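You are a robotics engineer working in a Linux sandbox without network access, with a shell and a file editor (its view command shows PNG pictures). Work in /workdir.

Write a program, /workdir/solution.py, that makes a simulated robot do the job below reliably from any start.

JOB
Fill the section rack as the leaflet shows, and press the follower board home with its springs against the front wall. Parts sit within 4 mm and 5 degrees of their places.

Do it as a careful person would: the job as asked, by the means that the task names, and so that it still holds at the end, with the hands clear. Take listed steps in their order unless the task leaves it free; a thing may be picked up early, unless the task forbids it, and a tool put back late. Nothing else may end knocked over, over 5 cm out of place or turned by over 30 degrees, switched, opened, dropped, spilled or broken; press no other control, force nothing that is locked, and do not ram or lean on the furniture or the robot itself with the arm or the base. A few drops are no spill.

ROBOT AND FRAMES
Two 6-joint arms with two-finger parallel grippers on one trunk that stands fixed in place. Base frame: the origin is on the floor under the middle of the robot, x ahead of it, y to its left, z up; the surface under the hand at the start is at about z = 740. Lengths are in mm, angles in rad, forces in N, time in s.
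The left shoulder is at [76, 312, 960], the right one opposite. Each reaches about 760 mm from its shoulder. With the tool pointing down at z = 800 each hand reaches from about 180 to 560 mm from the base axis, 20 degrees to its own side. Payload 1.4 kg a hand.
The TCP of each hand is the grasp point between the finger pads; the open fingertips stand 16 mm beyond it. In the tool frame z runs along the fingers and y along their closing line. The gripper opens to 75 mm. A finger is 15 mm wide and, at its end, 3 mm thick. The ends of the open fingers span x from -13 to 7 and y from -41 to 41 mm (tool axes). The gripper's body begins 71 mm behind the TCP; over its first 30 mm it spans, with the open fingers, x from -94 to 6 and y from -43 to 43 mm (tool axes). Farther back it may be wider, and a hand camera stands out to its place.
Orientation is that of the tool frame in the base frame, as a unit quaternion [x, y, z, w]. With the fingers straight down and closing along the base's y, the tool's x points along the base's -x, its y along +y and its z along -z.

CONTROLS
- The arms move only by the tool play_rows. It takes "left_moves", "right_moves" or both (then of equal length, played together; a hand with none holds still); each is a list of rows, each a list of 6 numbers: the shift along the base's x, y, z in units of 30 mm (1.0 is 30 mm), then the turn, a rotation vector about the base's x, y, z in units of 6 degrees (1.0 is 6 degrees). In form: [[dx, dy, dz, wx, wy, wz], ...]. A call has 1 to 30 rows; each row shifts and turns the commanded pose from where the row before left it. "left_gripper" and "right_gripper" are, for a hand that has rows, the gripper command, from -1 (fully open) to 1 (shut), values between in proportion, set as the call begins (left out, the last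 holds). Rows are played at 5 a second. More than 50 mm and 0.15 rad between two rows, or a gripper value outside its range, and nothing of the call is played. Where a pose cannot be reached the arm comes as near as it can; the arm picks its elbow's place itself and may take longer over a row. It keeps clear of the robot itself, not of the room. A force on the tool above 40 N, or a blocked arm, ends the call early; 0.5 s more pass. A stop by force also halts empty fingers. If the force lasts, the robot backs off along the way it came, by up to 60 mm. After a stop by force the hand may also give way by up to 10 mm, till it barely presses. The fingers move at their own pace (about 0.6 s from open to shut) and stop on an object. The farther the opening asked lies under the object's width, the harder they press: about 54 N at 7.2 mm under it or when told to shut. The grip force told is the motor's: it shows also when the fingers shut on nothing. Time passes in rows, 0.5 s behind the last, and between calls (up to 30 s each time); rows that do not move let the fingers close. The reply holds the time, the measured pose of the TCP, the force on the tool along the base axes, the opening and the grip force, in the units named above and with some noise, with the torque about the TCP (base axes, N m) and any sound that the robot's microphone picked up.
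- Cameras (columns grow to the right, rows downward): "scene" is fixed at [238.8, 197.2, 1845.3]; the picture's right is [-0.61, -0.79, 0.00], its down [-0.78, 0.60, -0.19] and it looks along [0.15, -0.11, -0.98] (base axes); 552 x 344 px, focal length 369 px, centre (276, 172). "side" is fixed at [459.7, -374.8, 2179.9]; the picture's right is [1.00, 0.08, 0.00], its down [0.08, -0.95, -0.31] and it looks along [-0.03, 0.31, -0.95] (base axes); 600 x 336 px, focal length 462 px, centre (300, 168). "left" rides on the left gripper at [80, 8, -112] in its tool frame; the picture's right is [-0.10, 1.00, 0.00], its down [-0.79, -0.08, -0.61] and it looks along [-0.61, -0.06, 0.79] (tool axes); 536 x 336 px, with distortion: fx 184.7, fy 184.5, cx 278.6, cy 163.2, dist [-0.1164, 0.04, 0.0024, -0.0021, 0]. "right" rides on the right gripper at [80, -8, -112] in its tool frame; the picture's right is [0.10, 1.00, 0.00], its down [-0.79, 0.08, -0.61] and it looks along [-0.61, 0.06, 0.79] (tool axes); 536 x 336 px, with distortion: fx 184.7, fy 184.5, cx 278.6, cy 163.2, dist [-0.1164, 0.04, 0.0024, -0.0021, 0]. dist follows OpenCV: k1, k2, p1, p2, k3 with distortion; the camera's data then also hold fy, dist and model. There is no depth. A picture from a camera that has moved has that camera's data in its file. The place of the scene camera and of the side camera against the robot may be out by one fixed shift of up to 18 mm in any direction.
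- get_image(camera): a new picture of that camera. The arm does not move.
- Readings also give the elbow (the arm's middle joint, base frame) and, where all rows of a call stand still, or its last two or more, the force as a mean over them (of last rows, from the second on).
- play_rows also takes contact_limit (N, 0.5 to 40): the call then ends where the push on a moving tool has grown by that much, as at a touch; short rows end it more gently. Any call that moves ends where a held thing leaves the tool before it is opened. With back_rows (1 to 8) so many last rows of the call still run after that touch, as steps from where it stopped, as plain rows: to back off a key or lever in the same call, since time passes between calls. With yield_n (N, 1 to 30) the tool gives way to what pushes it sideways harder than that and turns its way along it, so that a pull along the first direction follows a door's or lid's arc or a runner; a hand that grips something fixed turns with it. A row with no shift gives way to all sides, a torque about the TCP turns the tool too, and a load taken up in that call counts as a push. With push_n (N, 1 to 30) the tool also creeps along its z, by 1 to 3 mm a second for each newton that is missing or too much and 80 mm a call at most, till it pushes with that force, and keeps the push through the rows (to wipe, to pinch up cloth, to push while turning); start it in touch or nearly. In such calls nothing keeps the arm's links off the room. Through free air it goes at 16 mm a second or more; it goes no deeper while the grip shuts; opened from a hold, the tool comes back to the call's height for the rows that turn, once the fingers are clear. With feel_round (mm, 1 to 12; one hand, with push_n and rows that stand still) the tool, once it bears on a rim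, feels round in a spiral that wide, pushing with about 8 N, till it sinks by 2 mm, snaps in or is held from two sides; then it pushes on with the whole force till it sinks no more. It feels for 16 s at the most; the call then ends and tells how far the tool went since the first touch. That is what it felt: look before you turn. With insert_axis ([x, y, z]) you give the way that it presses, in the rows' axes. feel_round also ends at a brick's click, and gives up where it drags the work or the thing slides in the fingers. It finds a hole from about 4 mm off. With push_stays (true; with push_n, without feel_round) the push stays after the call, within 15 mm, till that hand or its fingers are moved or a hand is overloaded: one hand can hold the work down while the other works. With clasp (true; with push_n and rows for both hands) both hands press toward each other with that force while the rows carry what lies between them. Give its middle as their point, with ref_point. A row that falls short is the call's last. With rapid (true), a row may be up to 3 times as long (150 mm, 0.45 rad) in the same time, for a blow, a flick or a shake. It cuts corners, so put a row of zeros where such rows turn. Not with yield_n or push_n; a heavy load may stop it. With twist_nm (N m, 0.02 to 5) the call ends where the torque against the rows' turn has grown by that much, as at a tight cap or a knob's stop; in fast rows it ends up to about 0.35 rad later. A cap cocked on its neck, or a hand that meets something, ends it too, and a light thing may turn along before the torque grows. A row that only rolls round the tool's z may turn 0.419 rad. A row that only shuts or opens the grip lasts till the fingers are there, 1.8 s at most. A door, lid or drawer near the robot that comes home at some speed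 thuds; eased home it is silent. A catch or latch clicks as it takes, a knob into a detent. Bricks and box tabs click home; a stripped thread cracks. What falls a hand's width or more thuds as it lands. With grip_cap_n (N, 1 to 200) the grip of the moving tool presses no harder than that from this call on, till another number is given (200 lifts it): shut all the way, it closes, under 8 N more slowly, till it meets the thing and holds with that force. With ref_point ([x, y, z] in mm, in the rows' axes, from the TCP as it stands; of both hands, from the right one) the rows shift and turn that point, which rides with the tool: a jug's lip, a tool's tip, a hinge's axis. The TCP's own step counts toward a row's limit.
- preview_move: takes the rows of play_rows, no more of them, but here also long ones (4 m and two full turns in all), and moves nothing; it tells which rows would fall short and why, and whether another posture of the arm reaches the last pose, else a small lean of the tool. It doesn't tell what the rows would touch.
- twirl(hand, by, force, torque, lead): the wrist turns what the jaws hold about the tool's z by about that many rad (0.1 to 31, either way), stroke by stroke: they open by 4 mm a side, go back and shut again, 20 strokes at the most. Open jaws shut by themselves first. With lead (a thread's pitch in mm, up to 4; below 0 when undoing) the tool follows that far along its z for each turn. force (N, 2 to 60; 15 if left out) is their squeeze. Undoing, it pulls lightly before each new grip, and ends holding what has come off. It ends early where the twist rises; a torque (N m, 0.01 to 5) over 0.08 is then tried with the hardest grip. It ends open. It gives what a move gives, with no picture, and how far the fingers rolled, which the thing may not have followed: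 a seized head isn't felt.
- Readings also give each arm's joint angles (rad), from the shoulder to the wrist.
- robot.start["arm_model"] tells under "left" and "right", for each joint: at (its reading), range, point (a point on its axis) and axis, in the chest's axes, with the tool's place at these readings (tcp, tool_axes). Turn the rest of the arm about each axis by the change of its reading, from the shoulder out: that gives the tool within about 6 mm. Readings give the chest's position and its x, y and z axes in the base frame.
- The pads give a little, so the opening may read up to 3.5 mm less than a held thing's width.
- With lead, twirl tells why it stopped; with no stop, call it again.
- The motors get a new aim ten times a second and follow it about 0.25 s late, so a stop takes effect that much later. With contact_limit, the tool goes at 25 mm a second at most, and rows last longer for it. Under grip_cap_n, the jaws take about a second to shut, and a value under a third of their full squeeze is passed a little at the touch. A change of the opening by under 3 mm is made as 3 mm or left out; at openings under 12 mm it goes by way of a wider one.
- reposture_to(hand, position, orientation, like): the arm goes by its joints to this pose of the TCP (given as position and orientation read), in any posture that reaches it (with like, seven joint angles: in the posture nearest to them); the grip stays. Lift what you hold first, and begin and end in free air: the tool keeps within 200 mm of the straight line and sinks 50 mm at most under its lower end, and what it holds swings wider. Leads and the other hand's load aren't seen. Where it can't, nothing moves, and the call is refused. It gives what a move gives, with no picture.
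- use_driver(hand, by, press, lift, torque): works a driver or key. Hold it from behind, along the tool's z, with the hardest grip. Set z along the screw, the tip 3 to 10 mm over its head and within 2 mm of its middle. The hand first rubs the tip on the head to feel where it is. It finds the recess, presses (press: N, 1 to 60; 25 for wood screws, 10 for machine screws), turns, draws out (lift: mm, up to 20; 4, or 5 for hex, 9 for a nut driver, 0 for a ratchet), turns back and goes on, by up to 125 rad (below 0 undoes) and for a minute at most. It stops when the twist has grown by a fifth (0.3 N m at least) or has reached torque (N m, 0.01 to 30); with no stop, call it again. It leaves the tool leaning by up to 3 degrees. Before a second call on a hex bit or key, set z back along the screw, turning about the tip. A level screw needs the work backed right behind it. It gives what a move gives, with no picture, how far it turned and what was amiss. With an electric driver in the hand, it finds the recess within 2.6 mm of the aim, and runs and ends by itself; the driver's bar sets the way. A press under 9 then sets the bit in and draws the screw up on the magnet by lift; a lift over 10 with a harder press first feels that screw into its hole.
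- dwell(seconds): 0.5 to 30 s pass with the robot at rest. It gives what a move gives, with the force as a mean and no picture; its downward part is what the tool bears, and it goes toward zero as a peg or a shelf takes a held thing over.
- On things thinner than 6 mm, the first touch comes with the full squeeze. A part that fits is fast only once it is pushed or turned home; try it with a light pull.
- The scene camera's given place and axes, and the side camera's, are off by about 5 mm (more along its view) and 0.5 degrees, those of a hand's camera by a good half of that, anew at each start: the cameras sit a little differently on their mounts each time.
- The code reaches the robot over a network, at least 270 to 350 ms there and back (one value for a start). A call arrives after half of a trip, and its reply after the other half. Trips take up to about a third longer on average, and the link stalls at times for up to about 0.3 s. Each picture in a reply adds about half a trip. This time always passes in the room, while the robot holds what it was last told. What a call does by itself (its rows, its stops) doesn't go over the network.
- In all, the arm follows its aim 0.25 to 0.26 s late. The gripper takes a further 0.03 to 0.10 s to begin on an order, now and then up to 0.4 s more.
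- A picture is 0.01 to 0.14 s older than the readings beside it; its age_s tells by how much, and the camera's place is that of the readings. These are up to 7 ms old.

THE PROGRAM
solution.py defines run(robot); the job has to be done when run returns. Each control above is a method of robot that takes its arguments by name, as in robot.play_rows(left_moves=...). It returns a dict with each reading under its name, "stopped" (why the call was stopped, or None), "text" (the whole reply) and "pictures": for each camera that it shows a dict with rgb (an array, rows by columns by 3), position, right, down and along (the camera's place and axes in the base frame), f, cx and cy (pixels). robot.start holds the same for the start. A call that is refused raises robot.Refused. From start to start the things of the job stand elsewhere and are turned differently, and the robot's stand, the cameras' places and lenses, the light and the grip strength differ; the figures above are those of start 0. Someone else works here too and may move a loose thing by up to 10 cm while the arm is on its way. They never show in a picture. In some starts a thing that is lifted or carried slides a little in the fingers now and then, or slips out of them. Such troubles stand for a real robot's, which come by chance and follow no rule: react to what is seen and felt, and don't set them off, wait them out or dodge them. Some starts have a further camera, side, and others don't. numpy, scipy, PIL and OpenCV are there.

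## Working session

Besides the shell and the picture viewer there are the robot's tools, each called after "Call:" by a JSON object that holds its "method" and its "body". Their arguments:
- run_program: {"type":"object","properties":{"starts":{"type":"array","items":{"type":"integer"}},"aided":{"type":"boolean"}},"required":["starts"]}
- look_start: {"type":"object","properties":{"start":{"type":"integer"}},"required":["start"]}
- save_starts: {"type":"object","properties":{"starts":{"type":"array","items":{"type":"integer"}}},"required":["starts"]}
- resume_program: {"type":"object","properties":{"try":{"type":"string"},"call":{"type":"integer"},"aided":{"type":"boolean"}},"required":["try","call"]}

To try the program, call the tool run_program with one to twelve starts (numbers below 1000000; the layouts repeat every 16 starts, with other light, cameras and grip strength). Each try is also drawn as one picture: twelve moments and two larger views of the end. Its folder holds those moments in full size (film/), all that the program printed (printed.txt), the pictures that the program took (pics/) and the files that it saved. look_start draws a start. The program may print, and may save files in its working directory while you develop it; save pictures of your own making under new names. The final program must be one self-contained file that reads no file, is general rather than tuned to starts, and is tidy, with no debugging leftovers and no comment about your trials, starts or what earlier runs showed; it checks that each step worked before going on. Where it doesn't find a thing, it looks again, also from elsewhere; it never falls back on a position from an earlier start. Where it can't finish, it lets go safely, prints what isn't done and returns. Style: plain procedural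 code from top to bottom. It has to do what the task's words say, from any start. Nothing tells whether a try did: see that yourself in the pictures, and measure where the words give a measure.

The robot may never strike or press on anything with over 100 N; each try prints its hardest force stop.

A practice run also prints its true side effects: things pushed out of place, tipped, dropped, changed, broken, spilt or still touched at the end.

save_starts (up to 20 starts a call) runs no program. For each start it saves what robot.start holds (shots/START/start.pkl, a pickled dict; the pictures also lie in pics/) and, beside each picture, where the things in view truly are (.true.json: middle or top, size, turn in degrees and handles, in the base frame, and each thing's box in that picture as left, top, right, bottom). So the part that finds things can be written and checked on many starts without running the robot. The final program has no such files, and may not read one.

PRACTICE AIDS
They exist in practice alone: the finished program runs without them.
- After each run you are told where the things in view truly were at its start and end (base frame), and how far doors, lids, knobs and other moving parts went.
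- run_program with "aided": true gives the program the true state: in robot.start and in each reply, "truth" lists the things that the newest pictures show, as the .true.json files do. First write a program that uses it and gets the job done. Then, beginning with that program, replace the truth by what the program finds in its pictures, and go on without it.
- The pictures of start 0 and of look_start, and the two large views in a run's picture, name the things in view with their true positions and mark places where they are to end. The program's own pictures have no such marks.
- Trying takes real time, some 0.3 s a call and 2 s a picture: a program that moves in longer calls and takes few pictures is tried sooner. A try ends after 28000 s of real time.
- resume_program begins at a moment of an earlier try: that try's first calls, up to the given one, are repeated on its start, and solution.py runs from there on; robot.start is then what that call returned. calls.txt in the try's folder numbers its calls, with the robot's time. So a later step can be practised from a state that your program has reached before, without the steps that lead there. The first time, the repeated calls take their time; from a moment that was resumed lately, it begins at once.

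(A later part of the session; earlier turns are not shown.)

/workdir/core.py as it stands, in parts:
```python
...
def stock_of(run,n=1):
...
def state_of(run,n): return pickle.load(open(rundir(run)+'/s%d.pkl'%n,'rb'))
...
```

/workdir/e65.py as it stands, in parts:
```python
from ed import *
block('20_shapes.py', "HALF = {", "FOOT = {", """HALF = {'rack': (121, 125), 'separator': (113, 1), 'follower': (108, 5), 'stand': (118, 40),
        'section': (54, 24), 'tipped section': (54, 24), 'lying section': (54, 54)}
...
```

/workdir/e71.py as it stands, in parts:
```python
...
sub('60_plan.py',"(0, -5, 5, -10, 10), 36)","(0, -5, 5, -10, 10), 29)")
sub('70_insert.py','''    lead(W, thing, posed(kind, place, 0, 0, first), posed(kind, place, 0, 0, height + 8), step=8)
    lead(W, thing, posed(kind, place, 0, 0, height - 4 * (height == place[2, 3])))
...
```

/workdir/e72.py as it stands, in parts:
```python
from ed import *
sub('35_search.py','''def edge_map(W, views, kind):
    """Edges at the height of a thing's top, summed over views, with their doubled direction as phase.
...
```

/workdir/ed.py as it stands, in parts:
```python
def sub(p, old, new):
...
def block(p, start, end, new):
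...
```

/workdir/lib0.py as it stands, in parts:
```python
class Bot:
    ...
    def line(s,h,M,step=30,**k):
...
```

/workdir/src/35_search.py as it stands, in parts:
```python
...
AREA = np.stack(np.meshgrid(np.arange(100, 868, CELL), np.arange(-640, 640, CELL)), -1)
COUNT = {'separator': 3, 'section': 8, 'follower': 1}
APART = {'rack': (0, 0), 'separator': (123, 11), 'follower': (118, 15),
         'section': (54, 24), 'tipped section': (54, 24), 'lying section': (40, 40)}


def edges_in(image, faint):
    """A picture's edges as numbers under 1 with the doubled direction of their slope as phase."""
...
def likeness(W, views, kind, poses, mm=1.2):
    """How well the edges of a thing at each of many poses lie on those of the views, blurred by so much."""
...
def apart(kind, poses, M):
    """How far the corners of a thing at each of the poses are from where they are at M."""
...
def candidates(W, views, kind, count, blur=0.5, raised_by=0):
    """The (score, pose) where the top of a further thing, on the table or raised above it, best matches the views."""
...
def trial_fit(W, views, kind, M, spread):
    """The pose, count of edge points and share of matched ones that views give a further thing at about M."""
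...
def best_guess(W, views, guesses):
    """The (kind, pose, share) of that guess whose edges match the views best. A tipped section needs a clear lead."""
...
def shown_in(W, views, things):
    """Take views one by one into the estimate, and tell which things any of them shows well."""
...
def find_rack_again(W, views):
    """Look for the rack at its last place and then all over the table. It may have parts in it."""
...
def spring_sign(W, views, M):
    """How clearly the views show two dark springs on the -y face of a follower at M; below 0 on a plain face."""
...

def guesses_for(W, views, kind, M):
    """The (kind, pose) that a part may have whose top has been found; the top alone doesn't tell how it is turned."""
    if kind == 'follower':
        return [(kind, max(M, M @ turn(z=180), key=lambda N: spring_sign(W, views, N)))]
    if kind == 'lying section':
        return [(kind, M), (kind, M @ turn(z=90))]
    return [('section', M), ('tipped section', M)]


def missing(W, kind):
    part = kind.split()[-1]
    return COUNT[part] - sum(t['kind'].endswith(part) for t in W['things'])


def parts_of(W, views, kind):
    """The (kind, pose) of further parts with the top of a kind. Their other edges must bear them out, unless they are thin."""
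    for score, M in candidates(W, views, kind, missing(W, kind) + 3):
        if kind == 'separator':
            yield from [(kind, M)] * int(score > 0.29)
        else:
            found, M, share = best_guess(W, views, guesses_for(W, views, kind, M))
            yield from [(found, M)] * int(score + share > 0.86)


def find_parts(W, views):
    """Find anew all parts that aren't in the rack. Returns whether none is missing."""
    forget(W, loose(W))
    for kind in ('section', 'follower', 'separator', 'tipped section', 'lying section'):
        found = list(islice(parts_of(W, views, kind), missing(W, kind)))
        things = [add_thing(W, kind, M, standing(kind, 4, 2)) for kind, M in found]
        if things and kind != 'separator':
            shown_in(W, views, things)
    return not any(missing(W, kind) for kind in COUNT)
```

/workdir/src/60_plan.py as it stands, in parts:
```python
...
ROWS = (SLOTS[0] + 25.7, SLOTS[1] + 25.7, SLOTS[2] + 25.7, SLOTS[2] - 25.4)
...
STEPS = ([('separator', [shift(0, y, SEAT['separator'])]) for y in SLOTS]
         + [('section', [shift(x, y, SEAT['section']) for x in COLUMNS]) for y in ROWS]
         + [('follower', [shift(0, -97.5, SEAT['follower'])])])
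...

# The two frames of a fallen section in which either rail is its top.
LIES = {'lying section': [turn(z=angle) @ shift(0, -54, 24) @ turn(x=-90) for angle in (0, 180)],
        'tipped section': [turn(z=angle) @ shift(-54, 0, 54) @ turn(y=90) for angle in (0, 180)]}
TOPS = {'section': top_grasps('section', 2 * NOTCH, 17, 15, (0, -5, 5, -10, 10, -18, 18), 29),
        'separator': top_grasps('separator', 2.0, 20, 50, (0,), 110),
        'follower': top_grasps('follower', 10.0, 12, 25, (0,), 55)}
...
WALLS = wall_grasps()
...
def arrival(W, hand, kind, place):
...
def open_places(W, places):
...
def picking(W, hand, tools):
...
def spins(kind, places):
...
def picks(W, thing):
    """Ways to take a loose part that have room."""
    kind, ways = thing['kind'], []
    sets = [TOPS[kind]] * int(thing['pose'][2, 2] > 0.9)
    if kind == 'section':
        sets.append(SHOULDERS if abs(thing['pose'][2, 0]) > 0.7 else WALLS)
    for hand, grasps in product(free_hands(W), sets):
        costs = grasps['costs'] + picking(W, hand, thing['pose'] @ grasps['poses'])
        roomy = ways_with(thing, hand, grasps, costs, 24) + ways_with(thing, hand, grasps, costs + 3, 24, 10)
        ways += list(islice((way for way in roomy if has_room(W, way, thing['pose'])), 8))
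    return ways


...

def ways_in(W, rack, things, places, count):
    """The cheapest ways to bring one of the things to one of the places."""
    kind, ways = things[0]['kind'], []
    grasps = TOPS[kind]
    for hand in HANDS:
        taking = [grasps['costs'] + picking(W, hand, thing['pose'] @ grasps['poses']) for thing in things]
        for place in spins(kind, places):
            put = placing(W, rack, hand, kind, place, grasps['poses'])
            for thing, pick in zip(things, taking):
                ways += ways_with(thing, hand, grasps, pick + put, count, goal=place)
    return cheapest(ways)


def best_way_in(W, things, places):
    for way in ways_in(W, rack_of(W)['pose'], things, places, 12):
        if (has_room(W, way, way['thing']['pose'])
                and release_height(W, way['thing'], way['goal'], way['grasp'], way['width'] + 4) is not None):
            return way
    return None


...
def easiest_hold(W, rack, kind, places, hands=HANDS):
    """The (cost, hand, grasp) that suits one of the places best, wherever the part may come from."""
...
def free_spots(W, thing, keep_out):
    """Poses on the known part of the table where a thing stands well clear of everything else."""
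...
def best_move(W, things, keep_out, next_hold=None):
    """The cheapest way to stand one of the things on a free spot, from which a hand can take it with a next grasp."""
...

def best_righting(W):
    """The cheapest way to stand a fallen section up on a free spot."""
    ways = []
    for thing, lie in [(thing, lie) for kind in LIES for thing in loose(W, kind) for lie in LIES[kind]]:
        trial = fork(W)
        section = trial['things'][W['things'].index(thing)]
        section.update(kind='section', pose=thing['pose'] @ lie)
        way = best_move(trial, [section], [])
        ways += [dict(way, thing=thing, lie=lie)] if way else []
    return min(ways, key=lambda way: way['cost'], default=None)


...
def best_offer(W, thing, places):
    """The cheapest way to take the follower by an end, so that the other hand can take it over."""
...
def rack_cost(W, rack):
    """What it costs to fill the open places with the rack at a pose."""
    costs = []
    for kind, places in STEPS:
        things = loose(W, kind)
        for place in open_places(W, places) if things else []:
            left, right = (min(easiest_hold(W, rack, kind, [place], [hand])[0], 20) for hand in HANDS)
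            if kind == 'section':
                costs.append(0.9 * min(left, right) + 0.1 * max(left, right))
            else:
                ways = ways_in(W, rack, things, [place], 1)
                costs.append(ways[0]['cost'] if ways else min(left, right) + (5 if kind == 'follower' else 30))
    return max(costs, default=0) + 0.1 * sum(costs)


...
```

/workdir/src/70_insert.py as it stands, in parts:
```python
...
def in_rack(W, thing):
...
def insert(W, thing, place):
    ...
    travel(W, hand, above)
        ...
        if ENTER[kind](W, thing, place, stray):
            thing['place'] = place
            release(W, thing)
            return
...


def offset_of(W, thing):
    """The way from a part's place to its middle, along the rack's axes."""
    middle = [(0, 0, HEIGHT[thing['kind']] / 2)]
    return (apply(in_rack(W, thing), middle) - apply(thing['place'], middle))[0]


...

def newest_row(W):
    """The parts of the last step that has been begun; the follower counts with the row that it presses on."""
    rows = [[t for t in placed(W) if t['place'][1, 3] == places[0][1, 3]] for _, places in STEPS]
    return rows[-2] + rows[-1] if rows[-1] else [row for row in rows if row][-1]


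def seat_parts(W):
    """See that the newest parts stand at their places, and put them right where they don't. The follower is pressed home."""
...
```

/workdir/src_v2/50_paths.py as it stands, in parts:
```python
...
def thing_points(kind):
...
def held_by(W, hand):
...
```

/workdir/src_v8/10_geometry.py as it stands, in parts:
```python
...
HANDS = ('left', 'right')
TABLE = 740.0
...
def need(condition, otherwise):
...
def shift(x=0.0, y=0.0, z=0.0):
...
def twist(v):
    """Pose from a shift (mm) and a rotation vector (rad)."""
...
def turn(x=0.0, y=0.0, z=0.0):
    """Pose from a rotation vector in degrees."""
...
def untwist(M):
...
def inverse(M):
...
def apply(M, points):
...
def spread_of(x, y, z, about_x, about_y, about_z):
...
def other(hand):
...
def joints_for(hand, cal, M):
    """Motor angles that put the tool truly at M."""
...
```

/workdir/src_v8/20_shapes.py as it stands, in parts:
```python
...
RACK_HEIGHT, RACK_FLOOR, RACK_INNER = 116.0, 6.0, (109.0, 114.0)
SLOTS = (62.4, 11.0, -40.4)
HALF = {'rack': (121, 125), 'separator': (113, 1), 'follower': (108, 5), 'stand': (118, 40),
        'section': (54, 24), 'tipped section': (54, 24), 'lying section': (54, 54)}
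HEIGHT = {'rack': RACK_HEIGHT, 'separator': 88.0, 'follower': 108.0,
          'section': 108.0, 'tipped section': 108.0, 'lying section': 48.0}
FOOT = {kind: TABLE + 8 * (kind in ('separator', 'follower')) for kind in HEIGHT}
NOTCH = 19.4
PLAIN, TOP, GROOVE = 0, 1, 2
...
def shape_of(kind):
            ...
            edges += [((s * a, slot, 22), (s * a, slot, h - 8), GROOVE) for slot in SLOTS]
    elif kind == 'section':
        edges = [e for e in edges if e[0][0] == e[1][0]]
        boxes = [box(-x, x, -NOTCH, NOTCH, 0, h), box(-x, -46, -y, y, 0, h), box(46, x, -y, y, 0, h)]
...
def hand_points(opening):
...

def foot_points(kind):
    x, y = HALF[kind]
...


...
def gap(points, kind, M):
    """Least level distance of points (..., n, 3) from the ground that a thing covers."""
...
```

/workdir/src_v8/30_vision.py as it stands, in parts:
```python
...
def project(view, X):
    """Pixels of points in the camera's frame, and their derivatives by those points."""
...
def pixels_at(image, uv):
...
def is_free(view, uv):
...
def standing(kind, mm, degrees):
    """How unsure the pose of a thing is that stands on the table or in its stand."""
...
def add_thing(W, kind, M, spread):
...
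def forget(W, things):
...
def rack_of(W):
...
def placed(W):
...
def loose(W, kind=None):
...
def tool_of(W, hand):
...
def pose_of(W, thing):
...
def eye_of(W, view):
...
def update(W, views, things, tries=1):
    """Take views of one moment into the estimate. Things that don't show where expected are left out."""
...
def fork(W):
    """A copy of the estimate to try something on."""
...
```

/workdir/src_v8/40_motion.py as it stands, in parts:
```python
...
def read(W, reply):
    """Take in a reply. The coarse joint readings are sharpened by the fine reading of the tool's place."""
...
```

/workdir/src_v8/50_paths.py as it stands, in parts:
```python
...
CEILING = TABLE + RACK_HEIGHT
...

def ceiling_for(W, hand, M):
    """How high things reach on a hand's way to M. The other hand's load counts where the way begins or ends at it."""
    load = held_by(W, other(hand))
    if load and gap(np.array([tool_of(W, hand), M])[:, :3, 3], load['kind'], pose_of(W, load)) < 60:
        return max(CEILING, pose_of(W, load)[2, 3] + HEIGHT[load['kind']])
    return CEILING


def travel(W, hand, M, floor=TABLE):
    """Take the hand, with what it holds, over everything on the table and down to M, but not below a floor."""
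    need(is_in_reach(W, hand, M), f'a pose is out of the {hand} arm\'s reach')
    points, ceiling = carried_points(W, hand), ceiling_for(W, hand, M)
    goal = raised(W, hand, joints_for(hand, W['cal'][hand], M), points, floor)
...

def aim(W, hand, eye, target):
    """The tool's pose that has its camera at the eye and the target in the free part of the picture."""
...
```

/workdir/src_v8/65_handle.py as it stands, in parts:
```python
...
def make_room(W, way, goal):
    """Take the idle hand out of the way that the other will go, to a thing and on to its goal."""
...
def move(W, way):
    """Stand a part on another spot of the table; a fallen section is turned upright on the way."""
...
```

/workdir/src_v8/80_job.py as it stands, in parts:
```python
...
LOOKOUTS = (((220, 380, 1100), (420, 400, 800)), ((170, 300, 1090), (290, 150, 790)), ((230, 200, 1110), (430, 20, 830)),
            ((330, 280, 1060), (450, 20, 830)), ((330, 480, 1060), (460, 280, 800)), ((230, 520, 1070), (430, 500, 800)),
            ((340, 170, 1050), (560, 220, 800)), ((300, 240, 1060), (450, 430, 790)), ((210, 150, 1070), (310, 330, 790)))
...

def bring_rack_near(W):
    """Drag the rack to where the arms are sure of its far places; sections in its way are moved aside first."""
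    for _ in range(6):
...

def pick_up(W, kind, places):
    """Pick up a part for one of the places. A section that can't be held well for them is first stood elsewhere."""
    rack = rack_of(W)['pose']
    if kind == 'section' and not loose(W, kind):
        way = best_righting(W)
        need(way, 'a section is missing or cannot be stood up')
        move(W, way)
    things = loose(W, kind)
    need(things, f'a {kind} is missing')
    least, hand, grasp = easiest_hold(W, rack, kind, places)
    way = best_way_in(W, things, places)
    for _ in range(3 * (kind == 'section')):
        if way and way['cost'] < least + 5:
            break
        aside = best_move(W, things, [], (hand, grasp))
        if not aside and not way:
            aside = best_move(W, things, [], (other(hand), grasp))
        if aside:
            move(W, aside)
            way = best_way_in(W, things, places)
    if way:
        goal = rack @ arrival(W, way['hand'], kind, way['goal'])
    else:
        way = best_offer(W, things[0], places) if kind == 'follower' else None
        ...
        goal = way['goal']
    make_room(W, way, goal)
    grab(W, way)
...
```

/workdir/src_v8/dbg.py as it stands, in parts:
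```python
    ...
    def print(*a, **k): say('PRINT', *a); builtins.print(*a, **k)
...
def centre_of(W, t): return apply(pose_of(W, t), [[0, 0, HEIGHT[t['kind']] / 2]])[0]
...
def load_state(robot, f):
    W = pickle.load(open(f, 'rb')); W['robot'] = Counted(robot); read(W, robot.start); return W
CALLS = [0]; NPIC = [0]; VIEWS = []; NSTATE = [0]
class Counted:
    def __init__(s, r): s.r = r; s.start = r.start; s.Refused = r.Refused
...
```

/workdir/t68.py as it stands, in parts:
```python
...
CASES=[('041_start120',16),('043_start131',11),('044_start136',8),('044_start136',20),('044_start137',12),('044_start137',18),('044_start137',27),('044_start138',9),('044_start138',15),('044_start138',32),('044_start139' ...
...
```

```bash
cd /workdir && export OMP_NUM_THREADS=1 OPENBLAS_NUM_THREADS=1; python3 - <<'E'
from core import *
W=state_of('050_start146',3)
for l in LOOKOUTS:
    M=aim(W,'left',*l); P=apply(M,hand_points(75)); print(l,P[P[:,2].argmin()].round(),np.degrees(joints_for('left',W['cal']['left'],M)).round())
E
grep -n "CEILING" src/[0-8]*.py | cut -c1-170
```

```text
((220, 380, 1100), (420, 400, 800)) [325. 345. 994.] [-17.  -1.  97.  72.  89.  -9.]
((170, 300, 1090), (290, 150, 790)) [197. 195. 982.] [ 27. -19. 115.  75.  85. -22.]
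((230, 200, 1110), (430, 20, 830)) [ 288.   88. 1024.] [35. -1. 92. 67. 87. -4.]
((330, 280, 1060), (450, 20, 830)) [343. 145. 990.] [ 17.   3.  97.  60.  68. -41.]
((330, 480, 1060), (460, 280, 800)) [355. 358. 971.] [-17.  11.  89.  75.  70. -70.]
((230, 520, 1070), (430, 500, 800)) [331. 465. 970.] [-36.  11.  89.  69.  81. -38.]
((340, 170, 1050), (560, 220, 800)) [462. 152. 960.] [ 17.  22.  78.  62. 101.  30.]
((300, 240, 1060), (450, 430, 790)) [406. 302. 970.] [ -2.   4.  98.  66. 107.  50.]
((210, 150, 1070), (310, 330, 790)) [301. 220. 969.] [ 16. -12. 112.  78. 106.  79.]
src/50_paths.py:5:CEILING = TABLE + RACK_HEIGHT
src/50_paths.py:58:        return max(CEILING, pose_of(W, load)[2, 3] + HEIGHT[load['kind']])
src/50_paths.py:59:    return CEILING
src/50_paths.py:83:    travel(W, hand, aim(W, hand, (220, 380 * s, 1100), (420, 400 * s, 800)), CEILING + 32)
src/60_plan.py:239:    spots = np.array([shift(*p) for p in grid(240, 440, -160, 160, CEILING + 15, CEILING + 15)])
src/65_handle.py:60:    travel(W, hand, pose_of(W, thing) @ grasp @ shift(z=-40), CEILING - 30 * (grasp[2, 2] > -0.7))
src/65_handle.py:108:    return way_up(W, thing['hand'], shift(z=12) @ spot @ inverse(thing['pose']), CEILING + 12)[::-1]
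src/80_job.py:19:                travel(W, hand, aim(W, hand, eye, target), CEILING + 32)
```

```bash
cd /workdir && export OMP_NUM_THREADS=1 OPENBLAS_NUM_THREADS=1; cat > e73.py <<'E'
from ed import *
# shapes
block('20_shapes.py',"HALF = {","NOTCH =",'''HALF = {'rack': (121, 125), 'separator': (113, 1), 'follower': (108, 5), 'stand': (118, 40),
        'section': (54, 24), 'leaning section': (54, 24), 'tipped section': (54, 24), 'lying section': (54, 54)}
HEIGHT = {'rack': RACK_HEIGHT, 'separator': 88.0, 'follower': 108.0,
          'section': 108.0, 'leaning section': 108.0, 'tipped section': 108.0, 'lying section': 48.0}
FOOT = {kind: TABLE + 8 * (kind in ('separator', 'follower')) for kind in HEIGHT}
''')
sub('20_shapes.py',"    elif kind == 'section':\n","    elif kind in ('section', 'leaning section'):\n")
sub('20_shapes.py','''def foot_points(kind):''','''def middle_of(kind, M):
    return apply(M, [(0, 0, HEIGHT[kind] / 2)])[0]


def foot_points(kind):''')
# search
sub('35_search.py','''APART = {'rack': (0, 0), 'separator': (123, 11), 'follower': (118, 15),
         'section': (54, 24), 'tipped section': (54, 24), 'lying section': (40, 40)}
''','''APART = {'rack': (0, 0), 'separator': (123, 11), 'follower': (118, 15),
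         'section': (54, 24), 'leaning section': (54, 24), 'tipped section': (54, 24), 'lying section': (40, 40)}
# How a section may come to rest when it falls, and how far above the table.
ASTRAY = (('lying section', 8), ('lying section', 110), ('leaning section', 6), ('leaning section', 110))
''')
block('35_search.py',"def guesses_for",None,'''def guesses_for(W, views, kind, M):
    """The (kind, pose) that a part may have whose top has been found; the top alone doesn't tell how it is turned."""
    if kind == 'follower':
        return [(kind, max(M, M @ turn(z=180), key=lambda N: spring_sign(W, views, N)))]
    return [('section', M), ('tipped section', M)]


def missing(W, kind):
    part = kind.split()[-1]
    return COUNT[part] - sum(t['kind'].endswith(part) for t in W['things'])


def parts_of(W, views, kind):
    """The (kind, pose) of further standing parts. Their other edges must bear their tops out, unless they are thin."""
    for score, M in candidates(W, views, kind, missing(W, kind) + 3):
        if kind == 'separator':
            yield from [(kind, M)] * int(score > 0.29)
        elif gap(M[None, :3, 3], 'rack', rack_of(W)['pose']) > 15:
            found, M, share = best_guess(W, views, guesses_for(W, views, kind, M))
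            yield from [(found, M)] * int(score + share > 0.86)


def tumbled(W, views, kind, M):
    """The pose near M, at any tilt, that matches the nearest views best."""
    views = sorted(views, key=lambda view: np.linalg.norm(eye_of(W, view)[:3, 3] - M[:3, 3]))[:9]
    middle = shift(z=HEIGHT[kind] / 2)
    for size in (1, 0.7, 0.5, 0.35, 0.2):
        moves = W['random'].normal(size=(500, 6)) * spread_of(10, 10, 8, 15, 15, 6) * size
        poses = M @ middle @ np.array([twist(move) for move in moves]) @ inverse(middle)
        best = np.argsort(likeness(W, views, kind, poses, 5 * size))[-10:]
        M = M @ middle @ twist(moves[best].mean(0)) @ inverse(middle)
    return M


def find_fallen(W, views):
    """Look for a section that lies or leans somewhere, be it on the rack or in it. Returns whether one is found."""
    known, spread, found = [middle_of(t['kind'], t['pose']) for t in W['things']], spread_of(3, 3, 3, 3, 3, 2), []
    for kind, raised_by in ASTRAY:
        for _, M in candidates(W, views, kind, 3, 1.0, raised_by):
            M = tumbled(W, views, kind, M)
            for angle in (0, 90) if kind == 'lying section' else (0,):
                N, count, share = trial_fit(W, views, kind, M @ turn(z=angle), spread)
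                if share > 0.56 and count > 250 and np.linalg.norm(known[1:] - middle_of(kind, N), axis=1).min() > 22:
                    found.append((share, kind, N))
    if found:
        _, kind, M = max(found, key=lambda result: result[0])
        shown_in(W, views, [add_thing(W, kind, M, spread)])
    return bool(found)


def find_parts(W, views):
    """Find anew all parts that aren't at their places. Returns whether none is missing."""
    forget(W, loose(W))
    for kind in ('section', 'follower', 'separator', 'tipped section'):
        found = list(islice(parts_of(W, views, kind), missing(W, kind)))
        things = [add_thing(W, kind, M, standing(kind, 4, 2)) for kind, M in found]
        if things and kind != 'separator':
            shown_in(W, views, things)
    while missing(W, 'section') and find_fallen(W, views):
        pass
    return not any(missing(W, kind) for kind in COUNT)
''')
E
python3 e73.py; cat > t72.py <<'E'
import core
from core import *
from t68 import CASES
from multiprocessing import Pool
def job(c):
    W,views,T=stock_of(*c); views=views[-18:]; t0=time.process_time()
    ok=find_rack_again(W,views); ok=find_parts(W,views)
    for v in views: v.pop('slopes',None)
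    pickle.dump((W,views,T[-60:]),open('v/odd_%s_%d.pkl'%c,'wb'))
    TT={(tuple(t['centre']),t['tilt']) for t in T[-60:] if t['name']=='comb section'}
    return '%s %s %s %.0fs'%(c,ok,[(t['kind'][:3],round(min(np.linalg.norm(centre_of(W,t)-x[0]) for x in TT)),round(t['pose'][2,3]),round(np.degrees(np.arccos(t['pose'][2,2])))) for t in loose(W) if ' ' in t['kind']],time.process_time()-t0)
if __name__=='__main__':
  with Pool(2) as p:
    for r in p.imap(job,CASES+[('050_start146',14),('050_start146',18),('044_start141',12)]): print(r)
E
time python3 t72.py
```

```text
('041_start120', 16) True [('lyi', 3, 743, 3)] 25s
('043_start131', 11) True [('lea', 5, 750, 28)] 26s
('044_start136', 8) True [('lyi', 3, 844, 1)] 29s
('044_start136', 20) True [('lyi', 2, 848, 26)] 29s
('044_start137', 12) True [('lyi', 8, 742, 1), ('lyi', 6, 853, 10)] 42s
('044_start137', 18) True [('lyi', 8, 741, 2), ('lyi', 6, 855, 14), ('lea', 6, 856, 3)] 59s
('044_start137', 27) False [('lyi', 6, 844, 0), ('lyi', 12, 745, 20)] 58s
('044_start138', 9) True [('lyi', 2, 855, 15)] 28s
('044_start138', 15) True [('lyi', 3, 741, 1), ('lyi', 2, 855, 15), ('lyi', 3, 739, 4)] 58s
('044_start138', 32) True [('lyi', 3, 742, 1), ('lyi', 2, 850, 21), ('lyi', 2, 737, 3)] 58s
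('044_start139', 10) True [('lyi', 7, 840, 5)] 28s
('044_start140', 16) True [('lyi', 11, 741, 1), ('lyi', 8, 759, 16)] 47s
('044_start140', 28) True [('lea', 12, 745, 2), ('lyi', 11, 741, 1), ('lyi', 9, 758, 17), ('lyi', 8, 759, 16)] 79s
('044_start143', 39) False [('lyi', 5, 741, 1)] 46s
('050_start146', 14) True [] 6s
('050_start146', 18) True [] 6s
('044_start141', 12) True [('tip', 4, 740, 0)] 9s
real	5m26.918s
user	10m30.824s
sys	0m7.018s
```

```bash
cd /workdir && export OMP_NUM_THREADS=1 OPENBLAS_NUM_THREADS=1; cat > e74.py <<'E'
from ed import *
block('50_paths.py','def ceiling_for','def travel','''def ceiling_for(W, hand, M):
    """How high things reach on a hand's way to M. A lost section may lie on the rack.

    The other hand's load counts where the way begins or ends at it."""
    things, load = loose(W), held_by(W, other(hand))
    if load and gap(np.array([tool_of(W, hand), M])[:, :3, 3], load['kind'], pose_of(W, load)) < 60:
        things.append(load)
    tops = [apply(pose_of(W, t), thing_points(t['kind']))[:, 2].max() for t in things]
    return max([CEILING + 65 * (missing(W, 'section') > 0)] + tops)


''')
sub('60_plan.py','''# The two frames of a fallen section in which either rail is its top.
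LIES = {'lying section':''','''# The frames of a fallen section in which a rail is its top.
LIES = {'leaning section': [np.eye(4)],
        'lying section':''')
sub('60_plan.py','''    sets = [TOPS[kind]] * int(thing['pose'][2, 2] > 0.9)''','''    sets = [TOPS[kind]] * int(thing['pose'][2, 2] > 0.75)''')
sub('60_plan.py','''def ways_in(W, rack, things, places, count):
    """The cheapest ways to bring one of the things to one of the places."""
    kind, ways = things[0]['kind'], []
    grasps = TOPS[kind]
''','''def ways_in(W, rack, kind, places, count):
    """The cheapest ways to bring a loose part of a kind to one of the places."""
    things, grasps, ways = loose(W, kind), TOPS[kind], []
''')
sub('60_plan.py','''def best_way_in(W, things, places):
    for way in ways_in(W, rack_of(W)['pose'], things, places, 12):''','''def best_way_in(W, kind, places):
    for way in ways_in(W, rack_of(W)['pose'], kind, places, 12):''')
sub('60_plan.py','''        things = loose(W, kind)
        for place in open_places(W, places) if things else []:''','''        for place in open_places(W, places) if loose(W, kind) else []:''')
sub('60_plan.py',"ways_in(W, rack, things, [place], 1)","ways_in(W, rack, kind, [place], 1)")
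sub('60_plan.py','''def best_righting(W):
    """The cheapest way to stand a fallen section up on a free spot."""
    ways = []
    for thing, lie in [(thing, lie) for kind in LIES for thing in loose(W, kind) for lie in LIES[kind]]:
''','''def best_righting(W, things):
    """The cheapest way to stand one of the things that are fallen sections up on a free spot."""
    ways = []
    for thing, lie in [(thing, lie) for thing in things for lie in LIES.get(thing['kind'], [])]:
''')
block('70_insert.py','def newest_row','def seat_parts','''def newest_row(W):
    """The parts of the row that was filled last; the follower counts with the row that it presses on."""
    return [t for t in placed(W) if t['place'][1, 3] in (W['row'], max(W['row'], ROWS[-1]))]


''')
sub('70_insert.py',"            thing['place'] = place\n","            thing['place'], W['row'] = place, place[1, 3]\n")
sub('70_insert.py','''    middle = [(0, 0, HEIGHT[thing['kind']] / 2)]
    return (apply(in_rack(W, thing), middle) - apply(thing['place'], middle))[0]
''','''    return middle_of(thing['kind'], in_rack(W, thing)) - middle_of(thing['kind'], thing['place'])
''')
block('80_job.py','def bring_rack_near','    """Drag','''def clear_rack(W):
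    """A section that has fallen upright into an open cell stays there. Any other on the rack is stood on the table."""
    for thing in loose(W, 'leaning section') if len(placed(W)) >= len(SLOTS) else []:
        M = in_rack(W, thing)
        cells = [place for kind, places in STEPS if kind == 'section' for place in spins(kind, open_places(W, places))]
        place = min(cells, key=lambda place: apart('section', M, place))
        if (np.abs(untwist(inverse(place) @ M)) < spread_of(60, 25, 30, 15, 15, 15)).all():
            thing.update(kind='section', place=place)
            W['row'] = place[1, 3]
    while things := [t for t in loose(W) if gap([middle_of(t['kind'], t['pose'])], 'rack', rack_of(W)['pose']) < 20]:
        way = best_righting(W, things)
        need(way, 'a section lies on the rack and cannot be taken')
        move(W, way)


def bring_rack_near(W):
''')
block('80_job.py','def pick_up','    make_room(W, way, goal)','''def pick_up(W, kind, places):
    """Pick up a part for one of the places. A section that can't be held well for them is first stood up or elsewhere."""
    rack = rack_of(W)['pose']
    least, hand, grasp = easiest_hold(W, rack, kind, places)
    way = best_way_in(W, kind, places)
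    for _ in range(4 * (kind == 'section')):
        if way and way['cost'] < least + 5:
            break
        aside = best_move(W, loose(W, kind), [], (hand, grasp))
        if not aside and not way:
            aside = best_move(W, loose(W, kind), [], (other(hand), grasp)) or best_righting(W, loose(W))
        if not aside:
            break
        move(W, aside)
        way = best_way_in(W, kind, places)
    need(loose(W, kind), f'a {kind} is missing or cannot be stood up')
    if way:
        goal = rack @ arrival(W, way['hand'], kind, way['goal'])
    else:
        way = best_offer(W, loose(W, kind)[0], places) if kind == 'follower' else None
        need(way, f'no {kind} can be brought to its place')
        goal = way['goal']
''')
sub('80_job.py',"            bring_rack_near(W)\n","            clear_rack(W)\n            bring_rack_near(W)\n")
sub('dbg.py',"W['robot'] = Counted(robot); read(W, robot.start); return W","W['robot'] = Counted(robot); read(W, robot.start)\n    if placed(W): W.setdefault('row', min(t['place'][1, 3] for t in placed(W) if t['kind'] == 'section' or len(placed(W)) < 4))\n    return W")
E
python3 e74.py; cat > t73.py <<'E'
import core
from core import *
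from t68 import CASES
from multiprocessing import Pool
def job(c):
    W,views,T=pickle.load(open('v/odd_%s_%d.pkl'%c,'rb')); t0=time.process_time(); out=[]
    for t in loose(W):
        if t['kind'] in LIES:
            w=best_righting(W,[t]); out.append('%s%s %s'%(t['kind'][:3],centre_of(W,t).round(),w and '%s w%.0f %.1f'%(w['hand'][0],w['width'],w['cost'])))
    return '%s %s %.0fs'%(c,out,time.process_time()-t0)
with Pool(2) as p:
    for r in p.imap(job,CASES+[('044_start141',12)]): print(r)
E
python3 t73.py
```

```text
('041_start120', 16) ['lyi[442. 241. 766.] l w3 5.1'] 1s
('043_start131', 11) ['lea[ 397. -226.  797.] None'] 1s
('044_start136', 8) ['lyi[341. -70. 868.] r w3 7.6'] 1s
('044_start136', 20) ['lyi[333. -27. 869.] r w3 7.7'] 1s
('044_start137', 12) ['lyi[324. 305. 766.] l w3 5.4', 'lyi[395.  64. 876.] l w3 6.0'] 2s
('044_start137', 18) ['lyi[324. 305. 765.] l w3 5.3', 'lyi[388.  58. 878.] l w3 6.3', 'lea[474.  74. 910.] l w39 1.6'] 3s
('044_start137', 27) ['lyi[391.  76. 868.] l w3 5.7', 'lyi[327. 306. 768.] l w3 4.5'] 2s
('044_start138', 9) ['lyi[500.  46. 878.] None'] 0s
('044_start138', 15) ['lyi[388. 214. 765.] l w3 4.8', 'lyi[500.  45. 879.] None', 'lyi[239. 195. 763.] None'] 3s
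('044_start138', 32) ['lyi[387. 215. 766.] l w3 4.8', 'lyi[454. -59. 872.] None', 'lyi[239. 195. 761.] None'] 3s
('044_start139', 10) ['lyi[425. 137. 864.] l w3 6.7'] 1s
('044_start140', 16) ['lyi[ 416. -266.  765.] r w3 4.8', 'lyi[475. 367. 782.] l w3 5.7'] 1s
('044_start140', 28) ['lea[448.  -0. 799.] None', 'lyi[ 416. -265.  765.] r w3 4.8', 'lyi[455. 219. 781.] l w3 5.2', 'lyi[475. 368. 782.] l w3 6.0'] 3s
('044_start143', 39) ['lyi[473. 321. 765.] l w3 4.8'] 0s
('044_start141', 12) ['tip[ 486. -162.  794.] r w48 10.1'] 1s
```

```bash
cd /workdir && export OMP_NUM_THREADS=1 OPENBLAS_NUM_THREADS=1; cat > t74.py <<'E'
from core import *
print(len(WALLS['poses']))
for c in (('043_start131',11),('044_start138',9),('044_start138',32)):
    W,views,T=pickle.load(open('v/odd_%s_%d.pkl'%c,'rb'))
    for thing in loose(W):
        for lie in LIES.get(thing['kind'],[]):
            trial=fork(W); s=trial['things'][W['things'].index(thing)]; s.update(kind='section',pose=thing['pose']@lie)
            print(c,centre_of(W,thing).round(),'x',s['pose'][:3,0].round(2),'z',s['pose'][:3,2].round(2),'spots',len(free_spots(trial,s,[])),'picks',len(picks(trial,s)),[(h[0],n,int(np.isfinite(picking(W,h,s['pose']@G['poses'])).sum())) for h in HANDS for n,G in (('W',WALLS),('T',TOPS['section']))])
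E
python3 t74.py
```

```text
48
('043_start131', 11) [ 397. -226.  797.] x [-0.24  0.97 -0.02] z [0.46 0.13 0.88] spots 114 picks 8 [('l', 'W', 0), ('l', 'T', 0), ('r', 'W', 8), ('r', 'T', 144)]
('044_start138', 9) [500.  46. 878.] x [-0.06  1.    0.  ] z [-0.96 -0.06 -0.26] spots 24 picks 16 [('l', 'W', 14), ('l', 'T', 20), ('r', 'W', 13), ('r', 'T', 39)]
('044_start138', 9) [500.  46. 878.] x [ 0.06 -1.   -0.  ] z [0.96 0.06 0.26] spots 24 picks 0 [('l', 'W', 0), ('l', 'T', 0), ('r', 'W', 0), ('r', 'T', 0)]
('044_start138', 32) [387. 215. 766.] x [-0.27  0.96 -0.01] z [-0.96 -0.27  0.  ] spots 262 picks 8 [('l', 'W', 12), ('l', 'T', 0), ('r', 'W', 5), ('r', 'T', 0)]
('044_start138', 32) [387. 215. 766.] x [ 0.27 -0.96  0.01] z [ 0.96  0.27 -0.  ] spots 262 picks 6 [('l', 'W', 3), ('l', 'T', 0), ('r', 'W', 0), ('r', 'T', 0)]
('044_start138', 32) [454. -59. 872.] x [-0.02  1.   -0.07] z [-0.93 -0.04 -0.35] spots 18 picks 16 [('l', 'W', 14), ('l', 'T', 5), ('r', 'W', 14), ('r', 'T', 0)]
('044_start138', 32) [454. -59. 872.] x [ 0.02 -1.    0.07] z [0.93 0.04 0.35] spots 18 picks 0 [('l', 'W', 0), ('l', 'T', 0), ('r', 'W', 0), ('r', 'T', 0)]
('044_start138', 32) [239. 195. 761.] x [-1.    0.04 -0.05] z [-0.04 -1.    0.01] spots 24 picks 0 [('l', 'W', 5), ('l', 'T', 0), ('r', 'W', 7), ('r', 'T', 13)]
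('044_start138', 32) [239. 195. 761.] x [ 1.   -0.04  0.05] z [ 0.04  1.   -0.01] spots 24 picks 8 [('l', 'W', 12), ('l', 'T', 25), ('r', 'W', 0), ('r', 'T', 0)]
```

```bash
cd /workdir && export OMP_NUM_THREADS=1 OPENBLAS_NUM_THREADS=1; python3 - <<'E'
import json
for n in (10,3):
    for t in json.load(open(f'shots/{n}/pics/000_side.true.json'))['things']:
        if t['name']!='comb section': print(n,{k:v for k,v in t.items() if k in('name','centre','size','yaw','top','middle')})
E
cat plan_draw.py; python3 - <<'E'
from core import *
from mont import mont
ims=[cv2.resize(cv2.imread(f'shots/{n}/pics/000_side.png'),None,fx=.8,fy=.8) for n in range(16) if os.path.exists(f'shots/{n}/pics/000_side.png')]
print(len(ims))
ims=[i[:, 60:420] for i in ims]; ims=(ims*2)[:16]
cv2.imwrite('v/a.jpg',np.vstack([np.hstack([cv2.resize(i,(360,269)) for i in ims[k:k+4]]) for k in range(0,16,4)]))
E
```

```text
10 {'name': 'section rack', 'centre': [441.0, -26.0, 798.0], 'size': [242.0, 250.0, 116.0], 'yaw': -86.0}
10 {'name': 'separator', 'centre': [475.0, 389.0, 792.0], 'size': [226.0, 2.0, 88.0], 'yaw': 0.0}
10 {'name': 'separator', 'centre': [475.0, 356.0, 792.0], 'size': [226.0, 2.0, 88.0], 'yaw': 0.0}
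10 {'name': 'separator', 'centre': [475.0, 321.0, 792.0], 'size': [226.0, 2.0, 88.0], 'yaw': 0.0}
10 {'name': 'sprung follower board', 'centre': [475.0, -354.0, 802.0], 'size': [216.0, 21.0, 108.0], 'yaw': -180.0}
3 {'name': 'section rack', 'centre': [448.0, -11.0, 798.0], 'size': [242.0, 250.0, 116.0], 'yaw': -81.0}
3 {'name': 'separator', 'centre': [425.0, 389.0, 792.0], 'size': [226.0, 2.0, 88.0], 'yaw': 0.0}
3 {'name': 'separator', 'centre': [425.0, 356.0, 792.0], 'size': [226.0, 2.0, 88.0], 'yaw': 0.0}
3 {'name': 'separator', 'centre': [425.0, 321.0, 792.0], 'size': [226.0, 2.0, 88.0], 'yaw': 0.0}
3 {'name': 'sprung follower board', 'centre': [425.0, -354.0, 802.0], 'size': [216.0, 21.0, 108.0], 'yaw': -180.0}
from core import *
def draw(things,title='',k=0.42,extra=()):
    im=np.full((int(620*k),int(1150*k),3),255,np.uint8)
    P=lambda p:(int((575-p[1])*k),int((740-p[0])*k))
    for x in range(200,701,100):
        cv2.line(im,P((x,575)),P((x,-575)),(225,225,225),1); cv2.putText(im,str(x),(2,P((x,0))[1]),0,0.33,(120,120,120),1)
    for y in range(-500,501,100): cv2.line(im,P((740,y)),P((120,y)),(225,225,225) if y else (150,150,150),1)
    col={'rack':(0,90,200),'section':(0,150,0),'separator':(200,0,0),'follower':(160,0,160)}
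    for i,(kind,M) in enumerate(things):
        x,y=HALF[kind]; c=apply(M,[(-x,-y,0),(x,-y,0),(x,y,0),(-x,y,0)])
        cv2.polylines(im,[np.array([P(p) for p in c])],True,col[kind],1,cv2.LINE_AA)
        if kind=='rack': cv2.line(im,P(c[0]),P(c[1]),(0,0,255),3)
        if kind=='follower':
            for s in(-66,66): cv2.circle(im,P(apply(M,[(s,12,0)])[0]),2,(0,0,0),-1)
        if kind=='section': cv2.putText(im,str(i),(P(M[:2,3])[0]-5,P(M[:2,3])[1]+4),0,0.33,(0,0,0),1)
    for kind,M in extra:
        x,y=HALF[kind]; c=apply(M,[(-x,-y,0),(x,-y,0),(x,y,0),(-x,y,0)])
        cv2.polylines(im,[np.array([P(p) for p in c])],True,(0,200,255),1,cv2.LINE_AA)
    cv2.putText(im,title,(30,14),0,0.5,(0,0,0),1)
    return im
if __name__=='__main__':
    mont([draw(truth_of(n),str(n)) for n in range(16)],'v/layouts.png',3,1.0)
16
```

View /workdir/v/a.jpg

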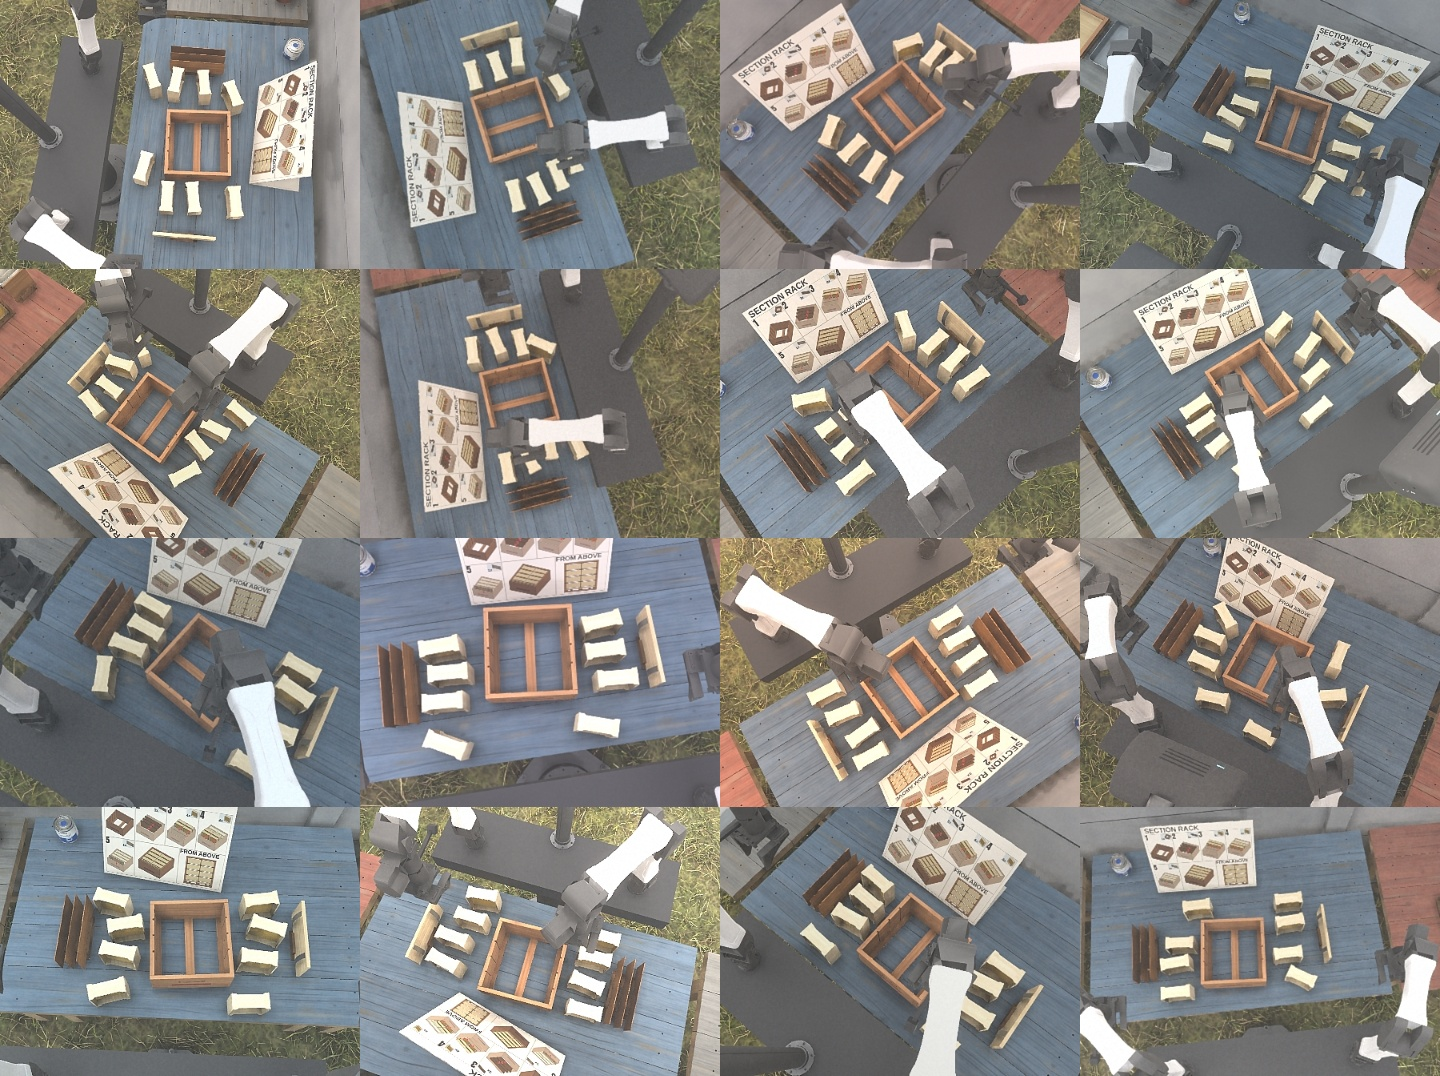

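```bash
cd /workdir && export OMP_NUM_THREADS=1 OPENBLAS_NUM_THREADS=1; cat > t75.py <<'E'
from core import *
def mosaic(W,views,z=TABLE):
    P=np.c_[AREA.reshape(-1,2),np.full(AREA.size//2,z)]; C=[]
    for v in views:
        X=apply(inverse(eye_of(W,v)),P); uv=project(v,X)[0]; ok=(X[:,2]>20)&is_free(v,uv)&(np.linalg.norm(X,axis=1)<650)
        c=pixels_at(v['image'],uv).copy(); c[~ok]=np.nan; C.append(c)
    import warnings; warnings.simplefilter('ignore')
    im=np.nan_to_num(np.nanmedian(C,0)).reshape(AREA.shape[:2]+(3,)).transpose(1,0,2)[::-1,::-1,::-1].clip(0,255).astype(np.uint8).copy()
    im=cv2.resize(im,None,fx=1.2,fy=1.2)
    px=lambda p:(int((638-p[1])/2*1.2),int((866-p[0])/2*1.2))
    lo,hi=W['table']; cv2.rectangle(im,px(lo),px(hi),(0,0,255),1)
    for k,M in W['stands']:
        x,y=HALF[k]; cv2.polylines(im,[np.array([px(p) for p in apply(M,[(-x,-y,0),(x,-y,0),(x,y,0),(-x,y,0)])])],True,(0,255,255),1)
    for y in range(-600,601,100): cv2.putText(im,str(y),(px((0,y))[0]-12,12),0,.35,(255,255,255)); cv2.line(im,px((845,y)),px((830,y)),(255,255,255))
    for x in range(200,801,100): cv2.putText(im,str(x),(2,px((x,0))[1]+4),0,.35,(255,255,255))
    return im
ims=[]
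for c in (('050_start146',27),('044_start138',9),('044_start140',28),('050_start151',sorted(int(f.split('_')[-1][:-4]) for f in glob.glob('runs/050_start151/stock_*'))[-1])):
    W,views,T=stock_of(*c); ims.append(mosaic(W,views))
cv2.imwrite('v/a.jpg',np.vstack([np.hstack(ims[:2]),np.hstack(ims[2:])]))
E
python3 t75.py
```

```text
(no output)
```

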